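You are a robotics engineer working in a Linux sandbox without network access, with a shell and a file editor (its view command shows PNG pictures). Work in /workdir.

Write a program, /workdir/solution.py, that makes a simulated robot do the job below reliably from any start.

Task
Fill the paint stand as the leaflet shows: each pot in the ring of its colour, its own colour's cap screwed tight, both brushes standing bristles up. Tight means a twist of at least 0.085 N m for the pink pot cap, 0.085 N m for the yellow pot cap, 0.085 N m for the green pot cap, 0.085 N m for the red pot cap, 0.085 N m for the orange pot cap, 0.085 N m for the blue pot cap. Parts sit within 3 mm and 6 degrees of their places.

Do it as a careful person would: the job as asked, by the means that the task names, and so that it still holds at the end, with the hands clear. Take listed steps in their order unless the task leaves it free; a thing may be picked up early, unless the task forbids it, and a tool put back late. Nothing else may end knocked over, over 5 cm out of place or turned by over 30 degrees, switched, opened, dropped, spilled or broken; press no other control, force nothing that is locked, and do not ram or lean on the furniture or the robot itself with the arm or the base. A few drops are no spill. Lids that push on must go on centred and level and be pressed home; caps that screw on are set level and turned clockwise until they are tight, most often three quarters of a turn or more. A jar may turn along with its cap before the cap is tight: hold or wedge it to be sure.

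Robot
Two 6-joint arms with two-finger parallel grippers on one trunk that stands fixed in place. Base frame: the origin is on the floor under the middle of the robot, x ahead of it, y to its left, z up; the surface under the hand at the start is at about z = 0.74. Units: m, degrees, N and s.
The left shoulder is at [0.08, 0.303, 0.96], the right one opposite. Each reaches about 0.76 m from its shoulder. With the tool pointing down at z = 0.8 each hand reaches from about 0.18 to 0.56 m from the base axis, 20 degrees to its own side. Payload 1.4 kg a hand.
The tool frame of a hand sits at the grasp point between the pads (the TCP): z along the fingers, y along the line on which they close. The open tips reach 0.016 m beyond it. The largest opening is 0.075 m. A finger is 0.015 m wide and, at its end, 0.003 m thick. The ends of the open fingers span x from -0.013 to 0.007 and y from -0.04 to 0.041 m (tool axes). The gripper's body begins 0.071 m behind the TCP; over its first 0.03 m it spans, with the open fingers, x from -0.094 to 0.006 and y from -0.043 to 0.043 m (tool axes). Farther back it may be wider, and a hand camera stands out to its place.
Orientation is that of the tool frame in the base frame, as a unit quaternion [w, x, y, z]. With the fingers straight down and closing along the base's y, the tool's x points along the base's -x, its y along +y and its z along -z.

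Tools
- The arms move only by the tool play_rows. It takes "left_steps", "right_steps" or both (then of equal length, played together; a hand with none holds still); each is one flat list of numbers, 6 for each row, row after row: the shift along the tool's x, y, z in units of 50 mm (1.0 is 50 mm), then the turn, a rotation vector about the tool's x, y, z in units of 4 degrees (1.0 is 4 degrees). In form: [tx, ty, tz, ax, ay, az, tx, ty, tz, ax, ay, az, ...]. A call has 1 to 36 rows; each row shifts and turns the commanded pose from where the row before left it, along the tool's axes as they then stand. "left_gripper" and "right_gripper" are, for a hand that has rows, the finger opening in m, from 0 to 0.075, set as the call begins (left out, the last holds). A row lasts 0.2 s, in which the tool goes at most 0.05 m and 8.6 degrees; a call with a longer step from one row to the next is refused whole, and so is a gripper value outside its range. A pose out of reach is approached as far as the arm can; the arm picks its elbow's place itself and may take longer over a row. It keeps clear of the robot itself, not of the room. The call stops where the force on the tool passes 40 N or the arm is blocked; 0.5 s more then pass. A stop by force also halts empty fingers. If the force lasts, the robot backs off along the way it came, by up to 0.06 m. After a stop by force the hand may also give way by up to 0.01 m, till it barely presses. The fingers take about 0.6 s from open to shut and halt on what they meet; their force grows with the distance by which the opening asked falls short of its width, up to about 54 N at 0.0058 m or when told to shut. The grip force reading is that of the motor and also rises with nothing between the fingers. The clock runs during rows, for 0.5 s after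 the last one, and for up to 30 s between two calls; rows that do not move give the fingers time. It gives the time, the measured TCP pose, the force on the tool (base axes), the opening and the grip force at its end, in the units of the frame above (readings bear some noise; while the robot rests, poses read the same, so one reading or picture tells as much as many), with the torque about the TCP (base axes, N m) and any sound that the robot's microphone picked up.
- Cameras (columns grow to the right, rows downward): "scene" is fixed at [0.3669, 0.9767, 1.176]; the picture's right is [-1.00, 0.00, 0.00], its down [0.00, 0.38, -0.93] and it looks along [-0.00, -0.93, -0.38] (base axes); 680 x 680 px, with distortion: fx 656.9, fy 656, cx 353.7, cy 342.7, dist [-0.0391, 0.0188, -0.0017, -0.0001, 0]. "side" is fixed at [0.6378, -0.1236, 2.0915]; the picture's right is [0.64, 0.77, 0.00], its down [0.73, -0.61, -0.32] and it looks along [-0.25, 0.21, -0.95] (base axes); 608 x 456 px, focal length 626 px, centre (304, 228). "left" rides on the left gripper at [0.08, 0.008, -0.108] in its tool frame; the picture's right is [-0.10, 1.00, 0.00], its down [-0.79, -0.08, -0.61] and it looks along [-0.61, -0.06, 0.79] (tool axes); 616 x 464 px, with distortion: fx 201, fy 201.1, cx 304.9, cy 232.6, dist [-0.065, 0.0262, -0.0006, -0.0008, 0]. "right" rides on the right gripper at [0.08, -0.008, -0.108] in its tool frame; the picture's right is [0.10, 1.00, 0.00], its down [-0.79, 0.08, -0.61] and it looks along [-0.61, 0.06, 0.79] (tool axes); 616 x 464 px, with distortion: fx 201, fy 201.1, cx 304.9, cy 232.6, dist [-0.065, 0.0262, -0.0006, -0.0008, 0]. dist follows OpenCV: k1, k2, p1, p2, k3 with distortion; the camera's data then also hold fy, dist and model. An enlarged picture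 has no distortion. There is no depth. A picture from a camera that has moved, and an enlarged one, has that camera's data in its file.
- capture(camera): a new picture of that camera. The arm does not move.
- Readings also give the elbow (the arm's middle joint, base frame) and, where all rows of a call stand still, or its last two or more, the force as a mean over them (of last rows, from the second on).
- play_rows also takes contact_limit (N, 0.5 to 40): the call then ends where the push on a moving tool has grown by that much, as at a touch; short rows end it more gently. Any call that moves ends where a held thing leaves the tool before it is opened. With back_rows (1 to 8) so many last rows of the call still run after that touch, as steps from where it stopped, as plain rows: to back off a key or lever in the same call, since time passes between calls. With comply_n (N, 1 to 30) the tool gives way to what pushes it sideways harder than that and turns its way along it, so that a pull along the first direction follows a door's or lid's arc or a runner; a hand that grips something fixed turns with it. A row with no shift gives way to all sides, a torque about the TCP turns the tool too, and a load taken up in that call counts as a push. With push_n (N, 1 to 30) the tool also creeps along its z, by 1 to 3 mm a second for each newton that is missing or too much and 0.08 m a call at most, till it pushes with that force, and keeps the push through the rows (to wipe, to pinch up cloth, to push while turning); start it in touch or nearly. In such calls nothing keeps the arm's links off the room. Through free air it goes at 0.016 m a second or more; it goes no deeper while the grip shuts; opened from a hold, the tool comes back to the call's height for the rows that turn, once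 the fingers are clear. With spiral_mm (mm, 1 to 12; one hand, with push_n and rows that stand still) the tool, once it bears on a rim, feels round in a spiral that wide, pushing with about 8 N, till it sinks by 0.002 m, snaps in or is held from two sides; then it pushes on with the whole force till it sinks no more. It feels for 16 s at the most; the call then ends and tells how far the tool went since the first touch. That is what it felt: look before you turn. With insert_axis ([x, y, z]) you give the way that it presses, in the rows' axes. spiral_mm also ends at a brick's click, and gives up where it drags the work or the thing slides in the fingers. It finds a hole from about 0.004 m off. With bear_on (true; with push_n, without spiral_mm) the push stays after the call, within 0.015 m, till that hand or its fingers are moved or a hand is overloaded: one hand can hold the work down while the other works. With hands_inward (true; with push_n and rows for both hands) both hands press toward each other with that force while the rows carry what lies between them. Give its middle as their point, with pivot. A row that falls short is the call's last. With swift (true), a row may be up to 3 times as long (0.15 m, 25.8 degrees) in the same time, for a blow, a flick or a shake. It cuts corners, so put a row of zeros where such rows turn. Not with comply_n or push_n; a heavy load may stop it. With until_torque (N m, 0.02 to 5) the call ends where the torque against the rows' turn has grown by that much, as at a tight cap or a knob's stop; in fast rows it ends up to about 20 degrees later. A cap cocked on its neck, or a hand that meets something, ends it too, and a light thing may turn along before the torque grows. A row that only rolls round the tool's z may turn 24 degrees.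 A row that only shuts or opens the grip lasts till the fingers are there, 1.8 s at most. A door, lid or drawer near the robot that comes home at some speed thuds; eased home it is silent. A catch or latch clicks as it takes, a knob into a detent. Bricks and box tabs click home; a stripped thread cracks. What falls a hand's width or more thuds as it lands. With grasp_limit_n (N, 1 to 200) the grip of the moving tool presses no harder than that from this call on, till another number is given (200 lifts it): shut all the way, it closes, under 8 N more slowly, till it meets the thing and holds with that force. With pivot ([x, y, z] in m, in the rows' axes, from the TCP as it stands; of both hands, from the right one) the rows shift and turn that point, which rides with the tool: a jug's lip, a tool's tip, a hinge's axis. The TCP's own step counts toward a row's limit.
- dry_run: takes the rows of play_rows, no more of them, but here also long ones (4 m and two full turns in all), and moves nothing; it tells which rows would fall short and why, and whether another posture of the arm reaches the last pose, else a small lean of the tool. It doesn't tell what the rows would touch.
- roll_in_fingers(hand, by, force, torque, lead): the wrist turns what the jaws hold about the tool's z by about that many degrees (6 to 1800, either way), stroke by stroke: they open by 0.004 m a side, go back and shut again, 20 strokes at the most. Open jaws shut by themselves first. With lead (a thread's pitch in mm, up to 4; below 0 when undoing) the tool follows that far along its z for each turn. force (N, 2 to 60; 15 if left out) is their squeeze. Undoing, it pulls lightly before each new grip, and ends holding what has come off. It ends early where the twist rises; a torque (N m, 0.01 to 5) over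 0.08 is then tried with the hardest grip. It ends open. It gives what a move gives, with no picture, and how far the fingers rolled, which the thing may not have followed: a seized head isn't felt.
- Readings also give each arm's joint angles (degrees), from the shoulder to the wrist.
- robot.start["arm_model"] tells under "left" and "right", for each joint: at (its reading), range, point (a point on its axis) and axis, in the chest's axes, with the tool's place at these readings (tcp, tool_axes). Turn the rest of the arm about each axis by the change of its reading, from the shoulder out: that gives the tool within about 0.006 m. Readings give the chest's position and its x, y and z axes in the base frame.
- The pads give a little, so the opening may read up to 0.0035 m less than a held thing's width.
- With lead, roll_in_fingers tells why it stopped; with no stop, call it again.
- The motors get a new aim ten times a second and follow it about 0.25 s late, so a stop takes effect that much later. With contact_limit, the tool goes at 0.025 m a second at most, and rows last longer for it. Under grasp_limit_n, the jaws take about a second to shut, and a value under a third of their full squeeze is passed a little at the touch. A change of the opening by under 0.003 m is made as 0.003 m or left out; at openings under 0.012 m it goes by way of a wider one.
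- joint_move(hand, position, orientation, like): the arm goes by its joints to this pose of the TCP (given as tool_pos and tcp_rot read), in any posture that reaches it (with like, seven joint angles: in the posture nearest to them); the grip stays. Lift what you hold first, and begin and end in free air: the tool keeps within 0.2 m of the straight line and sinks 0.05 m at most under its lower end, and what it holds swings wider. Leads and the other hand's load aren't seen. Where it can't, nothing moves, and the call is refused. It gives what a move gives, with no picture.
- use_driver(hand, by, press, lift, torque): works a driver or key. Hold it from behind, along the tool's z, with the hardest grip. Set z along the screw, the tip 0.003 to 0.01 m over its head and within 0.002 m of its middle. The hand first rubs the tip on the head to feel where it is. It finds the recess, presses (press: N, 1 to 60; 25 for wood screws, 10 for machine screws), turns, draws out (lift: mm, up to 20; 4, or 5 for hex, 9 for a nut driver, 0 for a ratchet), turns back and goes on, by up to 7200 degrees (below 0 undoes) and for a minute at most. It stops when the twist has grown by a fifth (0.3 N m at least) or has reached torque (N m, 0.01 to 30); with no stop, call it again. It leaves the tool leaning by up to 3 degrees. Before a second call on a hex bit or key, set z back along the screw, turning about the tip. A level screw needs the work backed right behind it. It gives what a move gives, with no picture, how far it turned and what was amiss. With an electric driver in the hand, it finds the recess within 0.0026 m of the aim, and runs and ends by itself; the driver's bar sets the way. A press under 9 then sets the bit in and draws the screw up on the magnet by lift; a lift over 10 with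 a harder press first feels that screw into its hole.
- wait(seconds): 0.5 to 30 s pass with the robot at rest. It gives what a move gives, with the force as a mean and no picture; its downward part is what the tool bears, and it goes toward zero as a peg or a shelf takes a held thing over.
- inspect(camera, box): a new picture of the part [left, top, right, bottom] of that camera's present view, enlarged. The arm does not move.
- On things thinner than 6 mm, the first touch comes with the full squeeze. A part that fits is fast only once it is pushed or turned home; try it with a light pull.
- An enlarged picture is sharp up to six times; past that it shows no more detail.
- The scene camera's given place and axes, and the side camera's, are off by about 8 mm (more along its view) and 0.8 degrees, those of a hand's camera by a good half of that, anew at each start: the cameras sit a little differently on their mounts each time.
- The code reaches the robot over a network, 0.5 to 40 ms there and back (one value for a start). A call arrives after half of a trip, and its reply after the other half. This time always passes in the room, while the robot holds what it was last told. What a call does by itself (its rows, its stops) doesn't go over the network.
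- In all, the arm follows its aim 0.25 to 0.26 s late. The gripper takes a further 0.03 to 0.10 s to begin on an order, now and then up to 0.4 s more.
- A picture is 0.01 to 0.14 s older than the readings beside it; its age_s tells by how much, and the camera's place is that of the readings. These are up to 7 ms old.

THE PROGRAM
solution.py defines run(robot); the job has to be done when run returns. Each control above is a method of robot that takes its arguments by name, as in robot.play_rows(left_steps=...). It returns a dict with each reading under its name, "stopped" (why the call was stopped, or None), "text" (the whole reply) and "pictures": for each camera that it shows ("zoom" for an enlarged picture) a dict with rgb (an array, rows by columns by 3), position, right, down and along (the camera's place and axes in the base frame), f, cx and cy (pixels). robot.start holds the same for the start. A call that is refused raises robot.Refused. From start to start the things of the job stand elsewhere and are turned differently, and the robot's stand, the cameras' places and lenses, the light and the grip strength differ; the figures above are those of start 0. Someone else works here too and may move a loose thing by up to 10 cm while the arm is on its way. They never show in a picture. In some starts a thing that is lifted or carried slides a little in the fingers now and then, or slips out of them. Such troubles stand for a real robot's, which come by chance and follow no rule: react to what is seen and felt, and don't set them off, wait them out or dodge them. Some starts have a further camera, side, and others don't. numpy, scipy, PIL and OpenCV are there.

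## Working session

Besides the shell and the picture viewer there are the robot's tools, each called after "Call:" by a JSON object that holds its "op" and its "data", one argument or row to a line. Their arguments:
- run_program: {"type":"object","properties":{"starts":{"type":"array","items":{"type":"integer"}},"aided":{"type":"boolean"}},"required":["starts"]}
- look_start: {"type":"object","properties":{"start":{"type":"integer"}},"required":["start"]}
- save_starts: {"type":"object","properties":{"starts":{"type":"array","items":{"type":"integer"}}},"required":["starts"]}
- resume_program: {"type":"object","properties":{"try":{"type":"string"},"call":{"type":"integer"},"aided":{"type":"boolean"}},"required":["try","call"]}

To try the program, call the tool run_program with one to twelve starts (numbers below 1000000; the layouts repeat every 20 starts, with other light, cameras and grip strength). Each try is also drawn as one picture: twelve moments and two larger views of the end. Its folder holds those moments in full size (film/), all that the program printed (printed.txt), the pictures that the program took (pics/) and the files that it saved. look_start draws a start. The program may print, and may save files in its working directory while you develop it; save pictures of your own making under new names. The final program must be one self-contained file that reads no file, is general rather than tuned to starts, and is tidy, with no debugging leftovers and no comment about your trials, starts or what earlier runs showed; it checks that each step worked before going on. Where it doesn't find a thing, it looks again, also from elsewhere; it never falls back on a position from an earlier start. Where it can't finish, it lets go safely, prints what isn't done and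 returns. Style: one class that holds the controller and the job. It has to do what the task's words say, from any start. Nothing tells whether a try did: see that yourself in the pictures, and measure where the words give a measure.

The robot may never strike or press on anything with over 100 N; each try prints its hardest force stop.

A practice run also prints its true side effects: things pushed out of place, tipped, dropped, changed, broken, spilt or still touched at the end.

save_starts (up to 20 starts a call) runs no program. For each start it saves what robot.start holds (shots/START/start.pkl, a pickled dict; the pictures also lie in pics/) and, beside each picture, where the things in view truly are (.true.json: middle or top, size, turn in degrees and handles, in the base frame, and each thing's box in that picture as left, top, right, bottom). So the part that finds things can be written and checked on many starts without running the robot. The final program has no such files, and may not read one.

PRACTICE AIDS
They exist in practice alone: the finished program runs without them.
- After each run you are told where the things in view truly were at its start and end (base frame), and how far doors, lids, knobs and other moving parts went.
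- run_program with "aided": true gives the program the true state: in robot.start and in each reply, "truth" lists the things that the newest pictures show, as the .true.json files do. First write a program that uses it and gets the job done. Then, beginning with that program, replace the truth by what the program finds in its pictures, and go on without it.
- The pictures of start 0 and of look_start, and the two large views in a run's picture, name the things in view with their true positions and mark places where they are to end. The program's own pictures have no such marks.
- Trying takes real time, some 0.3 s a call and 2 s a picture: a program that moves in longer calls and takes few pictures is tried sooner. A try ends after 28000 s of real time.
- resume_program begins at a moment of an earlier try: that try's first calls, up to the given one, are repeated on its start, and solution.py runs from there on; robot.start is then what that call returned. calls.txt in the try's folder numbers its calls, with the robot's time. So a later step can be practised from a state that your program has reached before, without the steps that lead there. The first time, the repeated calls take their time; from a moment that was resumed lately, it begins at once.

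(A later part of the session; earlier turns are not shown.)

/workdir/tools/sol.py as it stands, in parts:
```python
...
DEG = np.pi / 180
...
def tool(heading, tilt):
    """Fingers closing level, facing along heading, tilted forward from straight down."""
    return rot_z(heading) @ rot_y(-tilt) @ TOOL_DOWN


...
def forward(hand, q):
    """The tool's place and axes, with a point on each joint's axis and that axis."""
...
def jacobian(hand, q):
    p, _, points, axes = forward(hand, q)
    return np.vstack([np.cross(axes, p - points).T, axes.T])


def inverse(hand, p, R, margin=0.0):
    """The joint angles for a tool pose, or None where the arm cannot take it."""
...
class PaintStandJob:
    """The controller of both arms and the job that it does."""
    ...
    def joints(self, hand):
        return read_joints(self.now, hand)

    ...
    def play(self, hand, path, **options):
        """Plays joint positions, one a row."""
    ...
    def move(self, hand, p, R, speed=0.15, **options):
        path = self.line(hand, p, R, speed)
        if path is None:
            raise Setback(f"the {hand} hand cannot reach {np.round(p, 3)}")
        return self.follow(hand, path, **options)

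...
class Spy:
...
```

View /workdir/v/a.png

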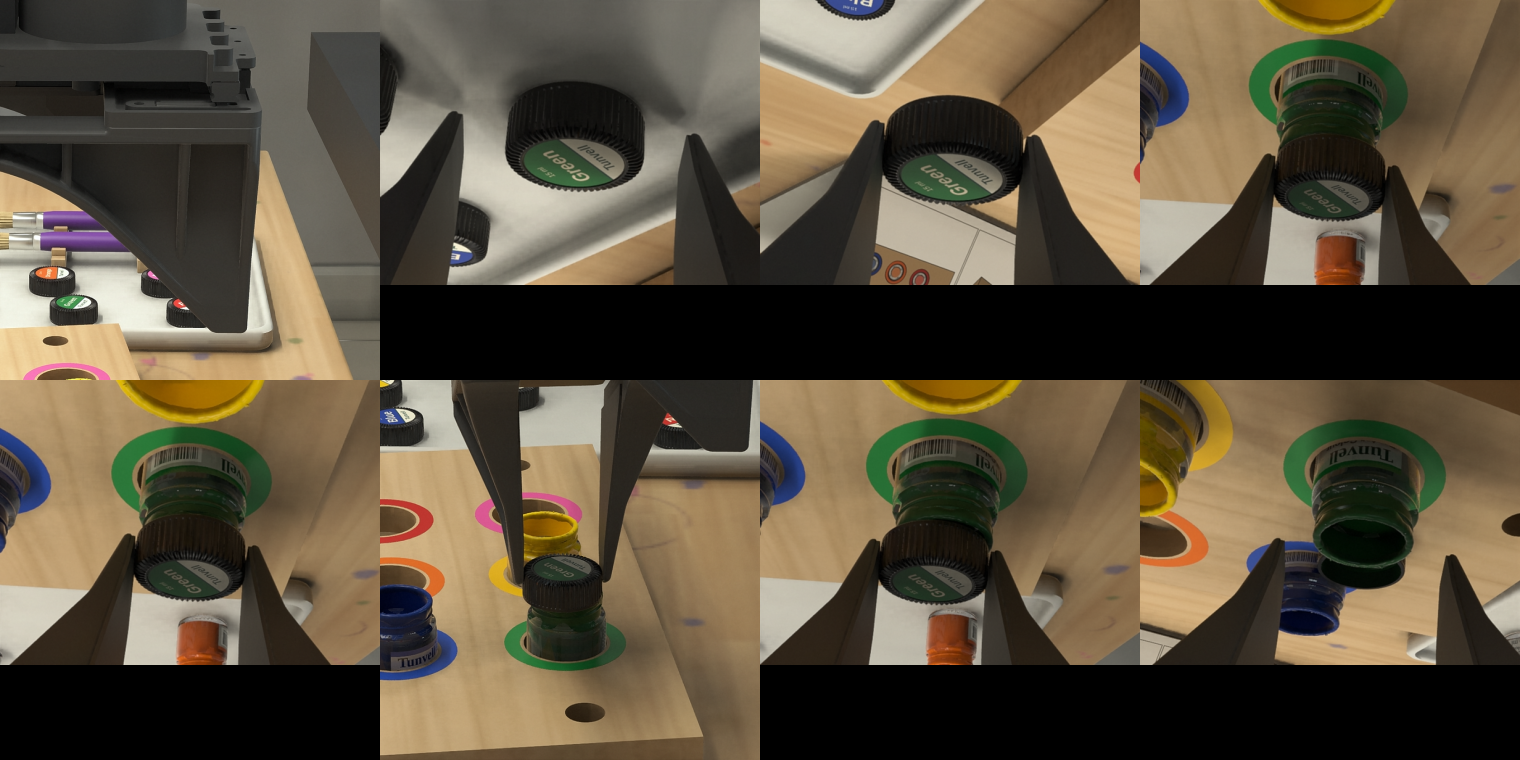

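```bash
cd /workdir; ls; wc -l src/* exp/* tools/*
```

```text
__pycache__
ck
exp
pics
runs
shots
solution.py
src
start0
tools
v
    155 src/10_geometry.py
    210 src/20_vision.py
    185 src/40_control.py
     43 exp/e1.py
     41 exp/e2.py
      0 tools/__pycache__
      7 tools/build.sh
     43 tools/dev.py
     39 tools/kin.py
     61 tools/lib0.py
     13 tools/mont.py
    593 tools/sol.py
     68 tools/vis0.py
      9 tools/vw.py
   1467 totalwc: tools/__pycache__: Is a directory
```

```bash
cd /workdir; cat src/10_geometry.py src/20_vision.py
```

```text
"""Fills the paint stand in the leaflet's order: six pots, six caps, two brushes."""
from types import SimpleNamespace

import cv2
import numpy as np
from scipy.ndimage import gaussian_filter1d
from scipy.optimize import least_squares
from scipy.spatial.transform import Rotation

DEG = np.pi / 180
MM = 0.001
UP = np.array([0.0, 0.0, 1.0])
HANDS = ("left", "right")

# The arms. Joints: base, shoulder, elbow, wrist pitch, wrist yaw, roll.
BASE = {"left": np.array([0.06, 0.3, 0.96]), "right": np.array([0.06, -0.3, 0.96])}
SHOULDER, UPPER_ARM, FOREARM, WRIST = 0.02, 0.264, np.array([0.245, 0.0, 0.06]), 0.074
WRIST_TO_TCP = np.array([-0.044, 0.0, -0.1663])
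TOOL_DOWN = np.diag([-1.0, 1.0, -1.0])
JOINT_RANGE = np.array([[-148, 148], [-88, 118], [14, 175], [-88, 88], [-88, 88], [-118, 118]]) * DEG
JOINT_LAG = np.array([0.25, 0.55, 0.35, 0.25, 0.38, 0.28]) * DEG
TIP_CORNER = np.array([0.005, 0.0015, 0.016])

# The stand, in its own frame: the origin is the middle of its top.
TABLE_Z, TRAY_Z, STAND_Z = 0.74, 0.745, 0.774
WELLS = {"green": (0.064, 0.034), "yellow": (0.0, 0.034), "pink": (-0.064, 0.034),
         "blue": (0.064, -0.034), "orange": (0.0, -0.034), "red": (-0.064, -0.034)}
BRUSH_HOLES = ((0.122, 0.034), (-0.122, 0.034))
RING_OUTER, RING_INNER = 24.55 * MM, 18.1 * MM
RING_HUE = {"pink": 47, "yellow": -87, "green": -162, "red": 10, "orange": -37, "blue": 114}


# ---------------------------------------------------------------- geometry

def rot_x(a):
    c, s = np.cos(a), np.sin(a)
    return np.array([[1, 0, 0], [0, c, -s], [0, s, c]])


def rot_y(a):
    c, s = np.cos(a), np.sin(a)
    return np.array([[c, 0, s], [0, 1, 0], [-s, 0, c]])


def rot_z(a):
    c, s = np.cos(a), np.sin(a)
    return np.array([[c, -s, 0], [s, c, 0], [0, 0, 1]])


def rot(vector):
    return cv2.Rodrigues(np.asarray(vector, float))[0]


def rotvec(matrix):
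    return Rotation.from_matrix(matrix).as_rotvec()


def norm(v):
    return np.linalg.norm(v, axis=-1)


def unit(v):
    return v / (norm(v)[..., None] + 1e-12)


def wrap(angle):
    return (angle + np.pi) % (2 * np.pi) - np.pi


def align(a, b):
    """The smallest rotation that takes the direction a to the direction b."""
    axis = np.cross(a, b)
    return rot(unit(axis) * np.arctan2(norm(axis), a @ b))


def tool(heading, tilt):
    """Fingers closing level, facing along heading, tilted forward from straight down."""
    return rot_z(heading) @ rot_y(-tilt) @ TOOL_DOWN


def bearing(hand, point):
    return np.arctan2(point[1] - BASE[hand][1], point[0] - BASE[hand][0])


def forward(hand, q):
    """The tool's place and axes, with a point on each joint's axis and that axis."""
    turret = rot_z(q[0])
    shoulder = BASE[hand] + turret[:, 0] * SHOULDER
    elbow = shoulder + (turret @ rot_y(q[1]))[:, 2] * UPPER_ARM
    knuckle = elbow + turret @ rot_y(q[1] + q[2] - np.pi / 2) @ FOREARM
    pitched = turret @ rot_y(q[1] + q[2] + q[3] - np.pi)
    wrist = knuckle - pitched[:, 2] * WRIST
    flange = pitched @ rot_x(q[4]) @ rot_z(q[5])
    points = np.array([BASE[hand], shoulder, elbow, knuckle, wrist, wrist])
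    axes = np.array([UP, turret[:, 1], turret[:, 1], turret[:, 1], pitched[:, 0], flange[:, 2]])
    return wrist + flange @ WRIST_TO_TCP, flange @ TOOL_DOWN, points, axes


def jacobian(hand, q):
    p, _, points, axes = forward(hand, q)
    return np.vstack([np.cross(axes, p - points).T, axes.T])


def inverse(hand, p, R, margin=0.0):
    """The joint angles for a tool pose, or None where the arm cannot take it."""
    flange = R @ TOOL_DOWN
    w = p - flange @ WRIST_TO_TCP - BASE[hand]
    turret = np.arctan2(w[1], w[0])
    n = rot_z(-turret) @ flange
    pitch = np.arctan2(n[0, 2], n[2, 2])
    out, up = np.hypot(w[0], w[1]) + WRIST * np.sin(pitch) - SHOULDER, w[2] + WRIST * np.cos(pitch)
    fore = np.hypot(FOREARM[0], FOREARM[2])
    cosine = (out ** 2 + up ** 2 - UPPER_ARM ** 2 - fore ** 2) / (2 * UPPER_ARM * fore)
    if abs(cosine) > 1:
        return None
    bend = np.arccos(cosine)
    shoulder = np.arctan2(out, up) - np.arctan2(fore * np.sin(bend), UPPER_ARM + fore * cosine)
    elbow = bend + np.arctan2(FOREARM[2], FOREARM[0])
    q = np.array([turret, shoulder, elbow, pitch + np.pi - shoulder - elbow,
                  -np.arcsin(np.clip(n[1, 2], -1, 1)), np.arctan2(n[1, 0], n[1, 1])])
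    inside = (q > JOINT_RANGE[:, 0] + margin) & (q < JOINT_RANGE[:, 1] - margin)
    return q if inside.all() else None


def weight_torques(hand, q):
    """Roughly what the arm's weight asks of each joint, less its usual value (N m)."""
    _, R, points, axes = forward(hand, q)
    centres = np.vstack([(points[1:4] + points[2:5]) / 2, points[4] + R[:, 2] * 0.06])
    moments = np.cross(centres[None] - points[:, None], -9.8 * UP) @ axes[:, :, None]
    masses = np.array([[0, 0, 0, 0], [1.2, 1, 0.45, 1], [0, 1, 0.45, 1], [0, 0, 0.45, 1],
                       [0, 0, 0, 1], [0, 0, 0, 0]])
    return (masses * moments[..., 0]).sum(1) - [0, 9.5, 5, 0.4, 0, 0]


def bent_pose(hand, q, errors):
    """Where the fingers truly are, given joint zeros, sag and a fixed offset of the hand."""
    p, R = forward(hand, q + errors[:6] + errors[6:12] * weight_torques(hand, q))[:2]
    return p + R @ errors[12:15], R @ rot(errors[15:18])


def read_pose(reply, hand):
    w, x, y, z = reply[hand + "_tcp_rot"]
    return np.array(reply[hand + "_tool_pos"], float), Rotation.from_quat([x, y, z, w]).as_matrix()


def read_joints(reply, hand):
    """The joint readings, sharpened by the finer reading of the tool's pose."""
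    q = (np.array(reply[hand + "_joint angles"])[[0, 1, 3, 4, 5, 6]] - [0, 0, 0, 0, 90, 0]) * DEG
    q *= [-1, 1, 1, 1, 1, 1] if hand == "left" else [1, 1, 1, 1, -1, -1]
    (p, R), (p0, R0) = read_pose(reply, hand), forward(hand, q)[:2]
    weights = np.repeat([1 / (0.08 * MM), 1 / (0.06 * DEG)], 3)
    rows = np.vstack([jacobian(hand, q) * weights[:, None], np.eye(6) / (0.035 * DEG)])
    misses = np.r_[np.r_[p - p0, rotvec(R @ R0.T)] * weights, np.zeros(6)]
    return q + np.linalg.lstsq(rows, misses, rcond=None)[0]


# ---------------------------------------------------------------- pictures

def make_view(picture, p, R):
    """A picture with its lens and the best known place and axes of its camera."""
    return SimpleNamespace(rgb=picture["rgb"].astype(np.float32), p=p, R=R,
                           f=np.array([picture["f"], picture.get("fy", picture["f"])]),
                           centre=np.array([picture["cx"], picture["cy"]]) - 0.5,
                           dist=np.array(picture.get("dist", np.zeros(5)))[:4])


def pixels(view, points):
    """Pixels of points that are given in the camera's frame."""
    depth = np.maximum(points[..., 2], 1e-3)
    x, y = np.clip(points[..., 0] / depth, -4, 4), np.clip(points[..., 1] / depth, -4, 4)
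    k1, k2, p1, p2 = view.dist
    r2 = x * x + y * y
    gain = 1 + k1 * r2 + k2 * r2 * r2
    return np.stack([x * gain + 2 * p1 * x * y + p2 * (r2 + 2 * x * x),
                     y * gain + p1 * (r2 + 2 * y * y) + 2 * p2 * x * y], -1) * view.f + view.centre


def project(view, points):
    return pixels(view, (points - view.p) @ view.R)


def sample(view, uv):
    """The colours at these pixels; black outside the picture."""
    grid = uv.astype(np.float32).reshape(-1, uv.shape[-2], 2)
    return cv2.remap(view.rgb, grid, None, cv2.INTER_LINEAR).reshape(*uv.shape[:-1], 3)


def chroma(rgb):
    """Red and blue over green, as logarithms: brightness drops out, a colour cast is a shift."""
    level = np.log(rgb + 8.0)
    return np.stack([level[..., 0] - level[..., 1], level[..., 2] - level[..., 1]], -1)


def wood_chroma(view):
    rgb = view.rgb[::4, ::4].reshape(-1, 3)
    tints, wood = chroma(rgb[(rgb[:, 1] > 60) & (rgb[:, 0] < 250)]), np.array([0.18, -0.29])
    for radius in (0.2, 0.12, 0.08):
        near = tints[norm(tints - wood) < radius]
        if len(near) > 100:
            wood = np.median(near, 0)
    return wood


def along_hue(tints, degrees):
    """How far tints go along a hue, and how far they lie beside it."""
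    c, s = np.cos(degrees * DEG), np.sin(degrees * DEG)
    return tints @ [c, s], np.abs(tints @ [-s, c])


def circle(count):
    angles = np.arange(count) * 2 * np.pi / count
    return np.stack([np.cos(angles), np.sin(angles), np.zeros(count)], 1)


def find_edges(view, uv, normals, reach, gap, fits):
    """Looks along each normal for the sharpest step whose two sides pass fits(before, after).

    reach and gap are in pixels. Gives each step's distance from uv, NaN where there is none."""
    count, index = len(uv), np.arange(61)[None]
    half = np.broadcast_to(reach + gap, count)[:, None]
    spacing = half / 30
    colours = sample(view, uv[:, None] + ((index - 30) * spacing)[..., None] * normals[:, None])
    side = np.maximum(np.round(np.broadcast_to(gap, count)[:, None] / spacing).astype(int), 1)
    rows = np.arange(count)[:, None]
    before, after = colours[rows, np.clip(index - side, 0, 60)], colours[rows, np.clip(index + side, 0, 60)]
    valid = fits(before, after) & (index >= side) & (index <= 60 - side)
    valid &= (before.max(-1) > 0) & (after.max(-1) > 0)
    strength = norm(gaussian_filter1d(colours, 1.5, axis=1, order=1)) * valid
    best = strength.argmax(1)[:, None]
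    a, b = before[rows, best], after[rows, best]
    share = ((colours - b) * (a - b)).sum(-1) / (((a - b) ** 2).sum(-1) + 1)
    offset = best - side - 30.5 + (share * (np.abs(index - best) <= side)).sum(1, keepdims=True)
    return np.where(strength.max(1) > 0, (offset * spacing)[:, 0], np.nan)


def outline_normals(view, points, tangents, outward):
    """Pixels of outline points (camera frame), their outward normals and the pixels per metre."""
    uv = pixels(view, points)
    along = pixels(view, points + 1e-4 * tangents) - uv
    normals = unit(np.stack([along[:, 1], -along[:, 0]], 1))
    scale = (normals * (pixels(view, points + 1e-4 * outward) - uv)).sum(1) / 1e-4
    return uv, normals * np.sign(scale)[:, None], np.abs(scale)


def ring_mask(rgb, wood, colour):
    along, beside = along_hue(chroma(rgb) - wood, RING_HUE[colour])
    return (along > (0.45 if colour == "blue" else 0.28)) & (beside < 0.45 * along) & (rgb.max(-1) > 45)


def ring_scores(rgb, wood, colour, step):
    """For a picture of the stand's plane: how much each place looks like that ring's middle."""
    size = int(0.03 / step)
    radius = np.hypot(*np.mgrid[-size:size + 1, -size:size + 1]) * step
    band = (radius > RING_INNER) & (radius < RING_OUTER)
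    rest = (radius < RING_INNER - 3 * MM) | ((radius > RING_OUTER + 2 * MM) & (radius < 0.03))
    kernel = (band / band.sum() - rest / rest.sum()).astype(np.float32)
    mask = ring_mask(rgb, wood, colour).astype(np.float32)
    return cv2.filter2D(mask, -1, kernel, borderType=cv2.BORDER_CONSTANT)


def spot_stand(view):
    """The stand's rough place (x, y, turn) and how well its rings match, from any view."""
    step = 2.5 * MM
    xs, ys = np.arange(0.15, 0.85, step), np.arange(-0.4, 0.45, step)
    grid = np.stack([*np.meshgrid(xs, ys), np.full((len(ys), len(xs)), STAND_Z)], -1)
    rgb, wood = sample(view, project(view, grid)), wood_chroma(view)
    scores = {colour: cv2.dilate(np.maximum(ring_scores(rgb, wood, colour, step), 0), np.ones((5, 5)))
              for colour in WELLS}
    best = (0.0, None)
    for turn in np.arange(0, 360, 4) * DEG:
        total = 0
        for colour, well in WELLS.items():
            shift = np.c_[np.eye(2), -rot_z(turn)[:2, :2] @ well / step]
            total = total + cv2.warpAffine(scores[colour], shift, (len(xs), len(ys)))
        total = cv2.GaussianBlur(total, (0, 0), 1.5)
        row, column = np.unravel_index(total.argmax(), total.shape)
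        if total[row, column] > best[0]:
            best = (total[row, column], np.array([xs[column], ys[row], turn]))
    return best


def match_rings(view, R, t, wood):
    """Shifts the stand's pose in the camera's frame till the rings lie on their colours."""
    step = 2 * MM
    x, y = np.meshgrid(np.arange(-70, 71) * step, np.arange(-55, 56) * step)
    grid = np.stack([x, y, 0 * x], -1)
    uv = pixels(view, grid @ R.T + t)
    rgb, model, seen = sample(view, uv), [], []
    for colour, (wx, wy) in WELLS.items():
        scores = ring_scores(rgb, wood, colour, step) * (np.hypot(x - wx, y - wy) < 0.035)
        peak = np.unravel_index(scores.argmax(), scores.shape)
        if scores[peak] > 0.25:
            model.append([wx, wy, 0])
            seen.append(uv[peak])
    if len(model) < 2:
        return R, t

    def misses(d):
        off = pixels(view, model @ (rot(d[:3]) @ R).T + t + d[3:]) - seen
        return np.r_[off.ravel() * 150 / view.f[0], d[:3] / 0.04, d[3:] / 0.01]

    d = least_squares(misses, np.zeros(6), loss="soft_l1").x
    return rot(d[:3]) @ R, t + d[3:]


def ring_edges(view, R, t, reach, wood):
    """Points of the rings' edges: in the stand's frame, in the picture, and their normals."""
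    spokes, found = circle(48), []
    for colour, well in WELLS.items():
        def fits(ring, beyond):
            return (ring_mask(ring, wood, colour) & (norm(chroma(beyond) - wood) < 0.27)
                    & (beyond.sum(-1) > 0.8 * ring.sum(-1)) & (beyond.min(-1) > 25))

        for radius, sign, gap in ((RING_OUTER, 1, 2 * MM), (RING_INNER, -1, MM)):
            model = np.r_[well, 0] + radius * spokes
            points = model @ R.T + t
            uv, normals, scale = outline_normals(view, points, np.cross(UP, spokes) @ R.T, sign * spokes @ R.T)
            offset = find_edges(view, uv, normals, np.clip(reach * scale, 2, 40), np.clip(gap * scale, 1.2, 4), fits)
            keep = ~np.isnan(offset) & (points[:, 2] > 0.02) & (scale > 330)
            found.append(np.c_[model, uv + (offset[:, None] + 0.35) * normals, normals][keep])
    return np.vstack(found)


def fit_stand(view, place, axes, rough):
    """The stand's pose in the camera's frame, with the fit's information matrix, or None."""
    R, t, wood = view.R.T @ axes, view.R.T @ (place - view.p), wood_chroma(view)
    if rough:
        R, t = match_rings(view, R, t, wood)
    for reach, scale in ((4 * MM, 2.0), (2 * MM, 1.0), (MM, 0.5)):
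        edges = ring_edges(view, R, t, reach, wood)
        if len(edges) < 40:
            return None

        def misses(d):
            off = pixels(view, edges[:, :3] @ (rot(d[:3]) @ R).T + t + d[3:]) - edges[:, 3:5]
            return np.r_[(off * edges[:, 5:]).sum(1), d[:3] / 0.05, d[3:] / 0.02]

        fit = least_squares(misses, np.zeros(6), loss="cauchy", f_scale=scale, x_scale=[1, 1, 1, 0.1, 0.1, 0.1])
        R, t = rot(fit.x[:3]) @ R, t + fit.x[3:]
    good = np.abs(fit.fun[:-6]) < 0.8
    if good.sum() < 40 or good.mean() < 0.55:
        return None
    return R, t, fit.jac.T @ fit.jac


def find_tip(view, guess, ahead):
    """The pixel of a fingertip's end near the guess; ahead is the way that the finger points."""
    size = int(view.f[0] * 0.1)
    across = np.array([-ahead[1], ahead[0]])
    a, b = np.mgrid[-size:size + 1, -size:size + 1]
    rgb = cv2.GaussianBlur(sample(view, guess - a[..., None] * ahead + b[..., None] * across), (0, 0), 0.8)
    level = rgb.max(-1)
    dark = np.percentile(level[-size // 3:], 10)
    light = np.percentile(level[:size], 70)
    mask = cv2.morphologyEx((level < dark + 0.4 * (light - dark)).astype(np.uint8), cv2.MORPH_OPEN, np.ones((5, 5)))
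    labels = cv2.connectedComponents(mask)[1]
    if light < 2 * dark or not labels[-1].any():
        return None
    finger = labels == np.bincount(labels[-1][labels[-1] > 0]).argmax()
    top, millimetre = finger.any(1).argmax(), view.f[0] / 145
    columns = np.nonzero(finger[top + 1:top + int(1.5 * millimetre)])[1]
    if top == 0 or not len(columns) or np.ptp(columns) > 6 * millimetre:
        return None
    return guess + (size - top + 0.5) * ahead + (columns.mean() - size) * across
```

```bash
cd /workdir; cat src/40_control.py tools/dev.py tools/build.sh; cat exp/e1.py exp/e2.py
```

```text
class Setback(Exception):
    """A step did not work and has to be tried again."""


class PaintStandJob:
    """The controller of both arms and the job that it does."""

    def __init__(self, robot):
        self.robot = robot
        self.now = robot.start
        self.aim, self.mount, self.lens = {}, {}, {}
        for hand in HANDS:
            p, R = self.aim[hand] = read_pose(robot.start, hand)
            picture = robot.start["pictures"][hand]
            axes = Rotation.from_matrix(np.c_[picture["right"], picture["down"], picture["along"]]).as_matrix()
            self.mount[hand] = (R.T @ (picture["position"] - p), R.T @ axes)
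            self.lens[hand] = make_view(picture, None, None)
        # What is learnt from the rings: 18 errors of each arm, then the stand's x, y and turn.
        arm = np.r_[[0.5 * DEG] + [1.5 * DEG] * 5, [0, 0.1 * DEG, 0.3 * DEG, 0.3 * DEG, 0.3 * DEG, 0],
                    [4 * MM] * 3, DEG, DEG, 2 * DEG]
        self.state = np.zeros(39)
        self.doubt = np.diag(np.r_[arm, arm, 0.05, 0.05, 0.3] ** 2)

    # ------------------------------------------------------------ where things are

    def errors(self, hand, state=None):
        first = 18 * HANDS.index(hand)
        return (self.state if state is None else state)[first:first + 18]

    def joints(self, hand):
        return read_joints(self.now, hand)

    def pose(self, hand):
        """The true place and axes of the fingers."""
        return bent_pose(hand, self.joints(hand), self.errors(hand))

    def joints_for(self, hand, p, R, margin=1.5 * DEG):
        """The joint readings at which the fingers truly take this pose, or None."""
        read_p, read_R = p, R
        for _ in range(4):
            q = inverse(hand, read_p, read_R, -10 * DEG)
            if q is None:
                read_p = read_p + 0.01 * unit(BASE[hand] - read_p)
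                continue
            true_p, true_R = bent_pose(hand, q, self.errors(hand))
            read_p, read_R = read_p + p - true_p, R @ true_R.T @ read_R
        return None if q is None else inverse(hand, read_p, read_R, margin)

    def stand(self, state=None):
        x, y, turn = (self.state if state is None else state)[36:]
        return np.array([x, y, STAND_Z]), rot_z(turn)

    def on_stand(self, spot, height=0.0):
        place, axes = self.stand()
        return place + axes @ np.r_[spot, height]

    # ------------------------------------------------------------ moving

    def play(self, hand, path, **options):
        """Plays joint positions, one a row."""
        for first in range(0, len(path), 36):
            rows, (p, R) = [], self.aim[hand]
            for q in path[first:first + 36]:
                next_p, next_R = forward(hand, q)[:2]
                rows += [*(R.T @ (next_p - p) / 0.05), *(rotvec(R.T @ next_R) / (4 * DEG))]
                p, R = next_p, next_R
            self.now = self.robot.play_rows(**{hand + "_steps": [float(v) for v in rows]}, **options)
            self.aim[hand] = (p, R)
            if self.now["stopped"]:
                self.aim[hand] = read_pose(self.now, hand)
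                return False
        return True

    def aimed_joints(self, hand):
        q = inverse(hand, *self.aim[hand], -10 * DEG)
        return self.joints(hand) if q is None else q

    def line(self, hand, p, R, speed):
        """Joint positions along the straight way from here to a true pose."""
        start_p, start_R = self.pose(hand)
        turn = rotvec(R @ start_R.T)
        count = int(np.ceil(max(norm(p - start_p) / (0.2 * speed), norm(turn) / (6 * DEG), 1)))
        path = [self.joints_for(hand, start_p + (p - start_p) * s, rot(turn * s) @ start_R)
                for s in np.arange(1, count + 1) / count]
        return None if any(q is None for q in path) else path

    def follow(self, hand, path, rest=1, **options):
        """Follows joint positions, leading each moving joint by what friction holds it back."""
        here = self.joints(hand)
        lead, led = np.clip(self.aimed_joints(hand) - here, -JOINT_LAG, JOINT_LAG), []
        for q in path:
            moving = np.abs(q - here) > 0.08 * DEG
            lead = np.where(moving, np.sign(q - here) * JOINT_LAG, lead * 0.5)
            here = np.where(moving, q, here)
            led.append(q + lead)
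        return self.play(hand, led + led[-1:] * rest, **options)

    def move(self, hand, p, R, speed=0.15, **options):
        path = self.line(hand, p, R, speed)
        if path is None:
            raise Setback(f"the {hand} hand cannot reach {np.round(p, 3)}")
        return self.follow(hand, path, **options)

    def grip(self, hand, opening, force=200, rows=5):
        self.now = self.robot.play_rows(**{hand + "_steps": [0.0] * 6 * rows, hand + "_gripper": opening},
                                        grasp_limit_n=force)
        return self.now[hand + "_width"]

    # ------------------------------------------------------------ looking

    def camera(self, hand):
        (p, R), (offset, axes) = self.pose(hand), self.mount[hand]
        return p + R @ offset, R @ axes

    def look(self, hand, points=None, margin=12):
        """A picture from a hand's camera, enlarged round these points if some are given."""
        p, R = self.camera(hand)
        if points is None:
            return make_view(self.robot.capture(camera=hand)["pictures"][hand], p, R)
        size = np.array(self.lens[hand].rgb.shape[1::-1])
        uv = np.clip(pixels(self.lens[hand], (np.array(points) - p) @ R), 0, size)
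        share = np.clip(((np.ptp(uv, axis=0) + 2 * margin) / size).max(), 1 / 5.5, 0.7)
        corner = np.clip((uv.min(0) + uv.max(0) - share * size) / 2, 0, size * (1 - share))
        box = [int(v) for v in np.r_[corner, corner + share * size]]
        return make_view(self.robot.inspect(camera=hand, box=box)["pictures"]["zoom"], p, R)

    def find_fingertips(self, hand):
        """Finds where the camera truly sits, from the fingertips at several openings."""
        tips = []
        for opening in (0.075, 0.055, 0.035, 0.02):
            width = self.grip(hand, opening, rows=3)
            p, R = self.pose(hand)
            corners = [TIP_CORNER * [1, side, 1] + [0, side * width / 2, 0] for side in (-1, 1)]
            view = self.look(hand, [p + R @ corner for corner in corners], 22)
            for corner in corners:
                guess, behind = project(view, p + np.array([corner, corner - [0, 0, 0.01]]) @ R.T)
                found = find_tip(view, guess, unit(guess - behind))
                if found is not None:
                    tips.append((view, corner, found))
        offset, axes = self.mount[hand]

        def misses(shift):
            return np.ravel([(pixels(view, (corner - offset - shift) @ axes) - found) * 145 / view.f[0]
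                             for view, corner, found in tips])

        if len(tips) < 5:
            return False
        fit = least_squares(misses, np.zeros(3), loss="cauchy", f_scale=0.2, x_scale=MM)
        print("TIPS", hand, fit.x * 1e3, np.round(fit.fun, 2))  #DBG
        if np.sum(norm(fit.fun.reshape(-1, 2)) < 0.5) < 5 or norm(fit.x) > 0.018:
            return False
        self.mount[hand] = (offset + fit.x, axes)
        return True

    def learn(self, hand, view, rough=False):
        """Fits the rings in a view and refines the arm's errors and the stand's place."""
        fit = fit_stand(view, *self.stand(), rough)
        if fit is None:
            return None
        seen_R, seen_t, information = fit
        q, (offset, axes) = self.joints(hand), self.mount[hand]

        def misses(state):
            (p, R), (place, turn) = bent_pose(hand, q, self.errors(hand, state)), self.stand(state)
            return np.r_[rotvec((R @ axes).T @ turn @ seen_R.T), (R @ axes).T @ (place - p - R @ offset) - seen_t]

        before = state = self.state
        for _ in range(2):
            miss = misses(state)
            slopes = np.array([(misses(state + 1e-6 * e) - miss) / 1e-6 for e in np.eye(39)]).T
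            first = 18 * HANDS.index(hand)
            slack = np.c_[slopes[:, first:first + 6] * 0.07 * DEG, slopes[:, first + 12:first + 15] * 0.3 * MM]
            spread = slopes @ self.doubt @ slopes.T + slack @ slack.T + 4 * np.linalg.inv(information)
            gain = self.doubt @ slopes.T @ np.linalg.inv(spread)
            surprise = miss + slopes @ (before - state)
            state = before - gain @ surprise
        print("LEARN", hand, np.round(surprise[:3] / DEG, 2), np.round(surprise[3:] / MM, 1), round(surprise @ np.linalg.solve(spread, surprise), 1), np.round(state[36:] * [1, 1, 1 / DEG], 4))  #DBG
        self.state, self.doubt = state, self.doubt - gain @ slopes @ self.doubt
        view.p, view.R = self.camera(hand)
        return view.p + view.R @ seen_t, view.R @ seen_R

    def look_at_stand(self, hand, rough=False):
        corners = [self.on_stand((x, y)) for x in (-0.09, 0.09) for y in (-0.06, 0.06)]
        return self.learn(hand, self.look(hand, corners), rough)

# ---- dev harness
import pickle, os, time, sys
np.set_printoptions(precision=4, suppress=True, linewidth=170)
class Spy:
    def __init__(s, robot):
        s.r = robot; s.start = robot.start; s.Refused = robot.Refused; s.n = 0; s.truth = {}; s.log = []
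        s.note(robot.start)
    def note(s, r):
        for t in r.get('truth') or []:
            n = t['name']
            if 'brush' in n: n = 'brush%d' % sum(1 for u in r['truth'][:r['truth'].index(t)] if 'brush' in u['name'])
            s.truth[n] = t
    def __getattr__(s, k):
        def f(**a):
            r = getattr(s.r, k)(**a)
            if k != 'dry_run': s.n += 1
            s.note(r); s.log.append((s.n, k, a, {x: y for x, y in r.items() if x != 'pictures'}))
            if r.get('stopped'): print('STOP', s.n, k, r['stopped'])
            if k == 'play_rows':
                extra = [l for l in r['text'].split('\n') if l.split(':')[0] not in r or 'sound' in l or 'heard' in l]
                if extra: print('NOTE', s.n, extra)
            return r
        return f
def keep(job, name):
    os.makedirs('/workdir/ck', exist_ok=True)
    d = {k: v for k, v in job.__dict__.items() if k not in ('robot',) and not callable(v)}
    pickle.dump((d, job.robot.n, job.robot.truth), open(f'ck_{name}.pkl', 'wb')); print('CHECKPOINT', name, job.robot.n)
def restore(robot, path, cls=None):
    job = object.__new__(cls or PaintStandJob); d, n, truth = pickle.load(open(path, 'rb'))
    job.__dict__.update(d); job.robot = Spy(robot); job.robot.n = n; job.robot.truth = {**truth, **job.robot.truth}; return job
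def record(job):
    look = job.look; os.makedirs('views', exist_ok=True)
    def f(hand, *a, **k):
        v = look(hand, *a, **k); d = dict(v.__dict__); d['rgb'] = d['rgb'].astype('u1')
        fr = sys._getframe(1)
        pickle.dump(dict(view=d, hand=hand, pose=job.pose(hand), stand=job.stand(), width=job.now[hand + '_width'], by=fr.f_code.co_name, tag=getattr(job, 'tag', None), truth=dict(job.robot.truth)), open('views/%04d.pkl' % job.robot.n, 'wb'))
        v.n = job.robot.n
        return v
    job.look = f
def show(job, hand, *names):
    r = job.now; p, R = job.pose(hand)
    print(job.robot.n, 'p', p, 'F', r.get(hand + '_mean force', r[hand + '_contact_force']), 'T', r[hand + '_torque'], 'w', r[hand + '_width'], r[hand + '_finger_force'], *[(job.robot.truth[n]['centre'], job.robot.truth[n]['yaw'], job.robot.truth[n]['tilt']) for n in names])
#!/bin/sh
# build.sh [exp.py]: dev build; without argument the final build
cd /workdir
if [ -n "$1" ]; then cat src/[0-8]*.py tools/dev.py "$1" > solution.py
else cat src/[0-9]*.py | grep -v '#DBG' > solution.py; fi
cat src/[0-8]*.py tools/dev.py > tools/sol.py
python3 -m py_compile solution.py
def calib(j, hand):
    c = j.stand()[0]; b = bearing(hand, c)
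    for dh, tilt, z in ((0, 15, .90), (45, 25, .87), (-45, 25, .87), (0, 35, .86), (20, 5, .88)):
        R = tool(b + dh * DEG, tilt * DEG); p = c * [1, 1, 0] + [0, 0, z] - .03 * np.r_[np.cos(b), np.sin(b), 0]
        while j.joints_for(hand, p, R, 15 * DEG) is None: p = p - .01 * np.r_[np.cos(b), np.sin(b), 0]
        j.move(hand, p, R, rest=2); j.look_at_stand(hand, True)
def park(j, hand):
    j.move(hand, np.array([.3, 1.3 * BASE[hand][1], .96]), tool(0, 0))
def run(robot):
    j = PaintStandJob(Spy(robot)); record(j); T = j.robot.truth
    for h in HANDS: park(j, h); j.find_fingertips(h)
    st = T['paint stand']; print(spot_stand(j.look('left')), spot_stand(j.look('right')))
    j.state[36:] = [*st['centre'][:2], st['yaw'] * DEG]; j.doubt[36:, 36:] = np.diag([.0005, .0005, .005]) ** 2
    for h in HANDS: calib(j, h); park(j, h)
    keep(j, 'cal')
    h = 'left'
    for col, tilt in (('green', 0), ('yellow', 30), ('blue', 0)):
        n = col + ' paint pot'; c = np.array(T[n]['centre']); R = tool(-20 * DEG if tilt else 0, tilt * DEG); top = c + [0, 0, .018]
        j.tag = n
        j.move(h, top + [0, 0, .08], R); j.grip(h, .055); j.look(h, [top, c], 30)
        j.move(h, top + [0, 0, .03], R, .05); j.look(h, [top, c], 30)
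        j.move(h, top + [0, 0, .002], R, .05); j.look(h, [top, c], 30); show(j, h, n)
        j.grip(h, 0, 25, 8); show(j, h, n)
        j.move(h, top + [0, 0, .06], R, .05); p = j.pose(h)[0]; j.look(h, [p, p - [0, 0, .036]], 30); show(j, h, n)
        if col == 'green':
            print(j.robot.inspect(camera='scene', box=[280, 290, 420, 430])['text'])
        w = j.on_stand(WELLS[col]); R = tool(-25 * DEG, tilt * DEG)
        j.move(h, w + [0, 0, .07], R); j.look_at_stand(h); j.move(h, j.on_stand(WELLS[col], .045), R, .05); j.look_at_stand(h); show(j, h, n)
        for k in range(3):
            w = j.on_stand(WELLS[col]); d = (w - T[n]['centre']) * [1, 1, 0]; print('well', w, d * 1e3)
            tgt = j.pose(h)[0] + d
            if norm(d) < .0008: break
            j.move(h, tgt + [0, 0, .012], R, .05); j.move(h, tgt, R, .03); p = j.pose(h)[0]; j.look(h, [p, p - [0, 0, .05]], 30); show(j, h, n)
        for k in range(9):
            j.move(h, tgt - [0, 0, .003 * (k + 1)], R, .02, rest=2); show(j, h, n)
        j.grip(h, .05); show(j, h, n); p = j.pose(h)[0]; j.look(h, [p, p - [0, 0, .03]], 30)
        j.move(h, tgt + [0, 0, .06], R, .05); j.look_at_stand(h); show(j, h, n)
    park(j, h); keep(j, 'pots')
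    h = 'right'; n = 'green pot cap'; c = np.array(T[n]['centre']); R = tool(30 * DEG, 0); j.tag = n
    j.move(h, c + [0, 0, .09], R); j.grip(h, .05); j.look(h, [c], 40); j.move(h, c + [0, 0, .04], R, .05); j.look(h, [c], 40)
    j.move(h, c + [0, 0, .012], R, .03); j.look(h, [c], 40); show(j, h, n); j.grip(h, 0, 25, 8); show(j, h, n)
    j.move(h, c + [0, 0, .09], R, .05); j.look(h, [j.pose(h)[0] - [0, 0, .01]], 40); show(j, h, n)
    keep(j, 'cap')
PAD = np.array([-.001, 0, .011])
def lagtau(j, h):
    q = j.joints(h); r = j.now
    return (j.aimed_joints(h) - q) / DEG, jacobian(h, q).T @ np.r_[r.get(h + '_mean force', r[h + '_contact_force']), r[h + '_torque']]
def zoom(j, cam, P, size):
    c = j.scene[cam]; X = np.array(P) - c['position']; u = c['f'] * np.array([X @ c['right'], X @ c['down']]) / (X @ c['along']) + [c['cx'], c['cy']]
    return j.robot.inspect(camera=cam, box=[int(v) for v in (*(u - size), *(u + size))])
def run(robot):
    j = restore(robot, '/workdir/ck/s0_pots.pkl'); record(j); T = j.robot.truth
    j.scene = pickle.load(open('/workdir/shots/0/start.pkl', 'rb'))['pictures']
    h = 'right'; n = 'green pot cap'; pot = 'green paint pot'; c = np.array(T[n]['centre']); tilt = 28 * DEG; R = tool(30 * DEG, tilt); j.tag = n
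    zoom(j, 'scene', j.pose('left')[0] + [0.02, 0, .02], 70)
    g = c + [0, 0, .004] - R @ PAD
    j.move(h, g + [0, 0, .08], R); j.grip(h, .05); j.look(h, [c], 40); j.move(h, g + [0, 0, .03], R, .05); j.look(h, [c], 40)
    j.move(h, g, R, .03); j.look(h, [c], 40); show(j, h, n); j.grip(h, 0, 30, 8); show(j, h, n)
    j.move(h, g + [0, 0, .1], R, .05); j.look(h, [j.pose(h)[0] - [0, 0, .01]], 40); show(j, h, n)
    p, R = j.pose(h); held = R.T @ (T[n]['centre'] - p); print('held', held)
    w = j.on_stand(WELLS['green']); b = bearing(h, w); R = tool(b + 35 * DEG, tilt)
    j.move(h, w + [0, 0, .08] - R @ held, R); j.look_at_stand(h)
    tgt = w + [0, 0, .034] - R @ held
    for k in range(5):
        j.move(h, tgt + [0, 0, .012], R, .05); j.move(h, tgt, R, .03); p = j.pose(h)[0]; j.look(h, [p, p - [0, 0, .04]], 30); show(j, h, n, pot)
        d = (np.array(T[pot]['centre']) - T[n]['centre']) * [1, 1, 0]
        if norm(d) < .0005: break
        tgt = tgt + d * .8
    keep(j, 'over')
    for k in range(7):
        j.move(h, tgt - [0, 0, .003 * (k + 1)], R, .02, rest=2); show(j, h, n, pot); print('   ', *lagtau(j, h))
    zoom(j, 'scene', w + [0, 0, .02], 57); j.look(h, [p, p - [0, 0, .04]], 30)
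    c = tgt - [0, 0, .021] + R @ held; c[2] += .006
    for s in range(7):
        for k in range(1, 3):
            R = tool(b + (35 - 35 * k) * DEG, tilt)
            j.follow(h, [j.joints_for(h, c - Rk @ held, Rk) for Rk in [tool(b + (70 - 35 * k - 5 * i) * DEG, tilt) for i in range(1, 8)]], rest=2)
            show(j, h, n, pot)
        z = T[n]['centre'][2]; c2 = c * [1, 1, 0] + [0, 0, z]
        j.move(h, c2 - R @ held, R, .02); j.grip(h, .045); show(j, h, n, pot); j.look(h, [p, p - [0, 0, .04]], 30)
        j.follow(h, [j.joints_for(h, c2 - Rk @ held, Rk) for Rk in [tool(b + (-35 + 7 * i) * DEG, tilt) for i in range(1, 11)]], rest=1)
        j.grip(h, 0, 30, 8); c = c2 - [0, 0, .005]
    zoom(j, 'scene', w + [0, 0, .02], 57)
    pickle.dump(j.robot.log, open('log.pkl', 'wb'))
```

```bash
cd /workdir; cat > exp/e3.py <<'EOF'
def run(robot):
    j = PaintStandJob(Spy(robot)); h = 'right'
    q0 = inverse(h, np.array([.5, -.05, .9]), tool(30 * DEG, 25 * DEG))
    j.move(h, *forward(h, q0)[:2]); out = {}
    def go(path):
        j.play(h, path); r = j.now; q = j.joints(h)
        return np.r_[(path[-1] - q0) / DEG, (q - q0) / DEG, jacobian(h, q).T @ np.r_[r.get(h + '_mean force', r[h + '_contact_force']), r[h + '_torque']], r['time']]
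    print(j.robot.dry_run(right_steps=[0, 0, .1, 0, 0, 0])['text'])
    s = np.array([1, -1, 1, -1, 1, 1]) * DEG
    out['stair'] = [go([q0 + s * a]) for a in np.r_[np.arange(0, 2, .07), np.arange(2, -1, -.1), np.arange(-1, 0.01, .2)]]
    # same approach, repeated with small changes of the target
    for name, n, amp in (('fast', 1, 1.5), ('mid', 3, 1.5), ('slow', 8, 1.5), ('long', 6, 4)):
        out[name] = []
        for a in (0, .05, .1, .15, .2, .25, .3, 0):
            t = q0 + s * a
            out[name].append(go([t - s * amp] * 3 + [t - s * amp * (1 - (i + 1) / n) for i in range(n)] + [t]))
    # dither
    for name, amps, hold in (('dith1', np.arange(1.2, 0, -.1), 1), ('dith2', np.arange(1.0, 0, -.1), 2), ('dith3', np.arange(1.6, 0, -.05), 1)):
        out[name] = []
        for a in (0, .05, .1, .15, .2, .25, .3, 0):
            t = q0 + s * a
            out[name].append(go([t + s * A * (-1) ** i for i, A in enumerate(amps) for _ in range(hold)] + [t]))
    pickle.dump(out, open('out.pkl', 'wb'))
EOF
tools/build.sh exp/e3.py
```

```text
(no output)
```

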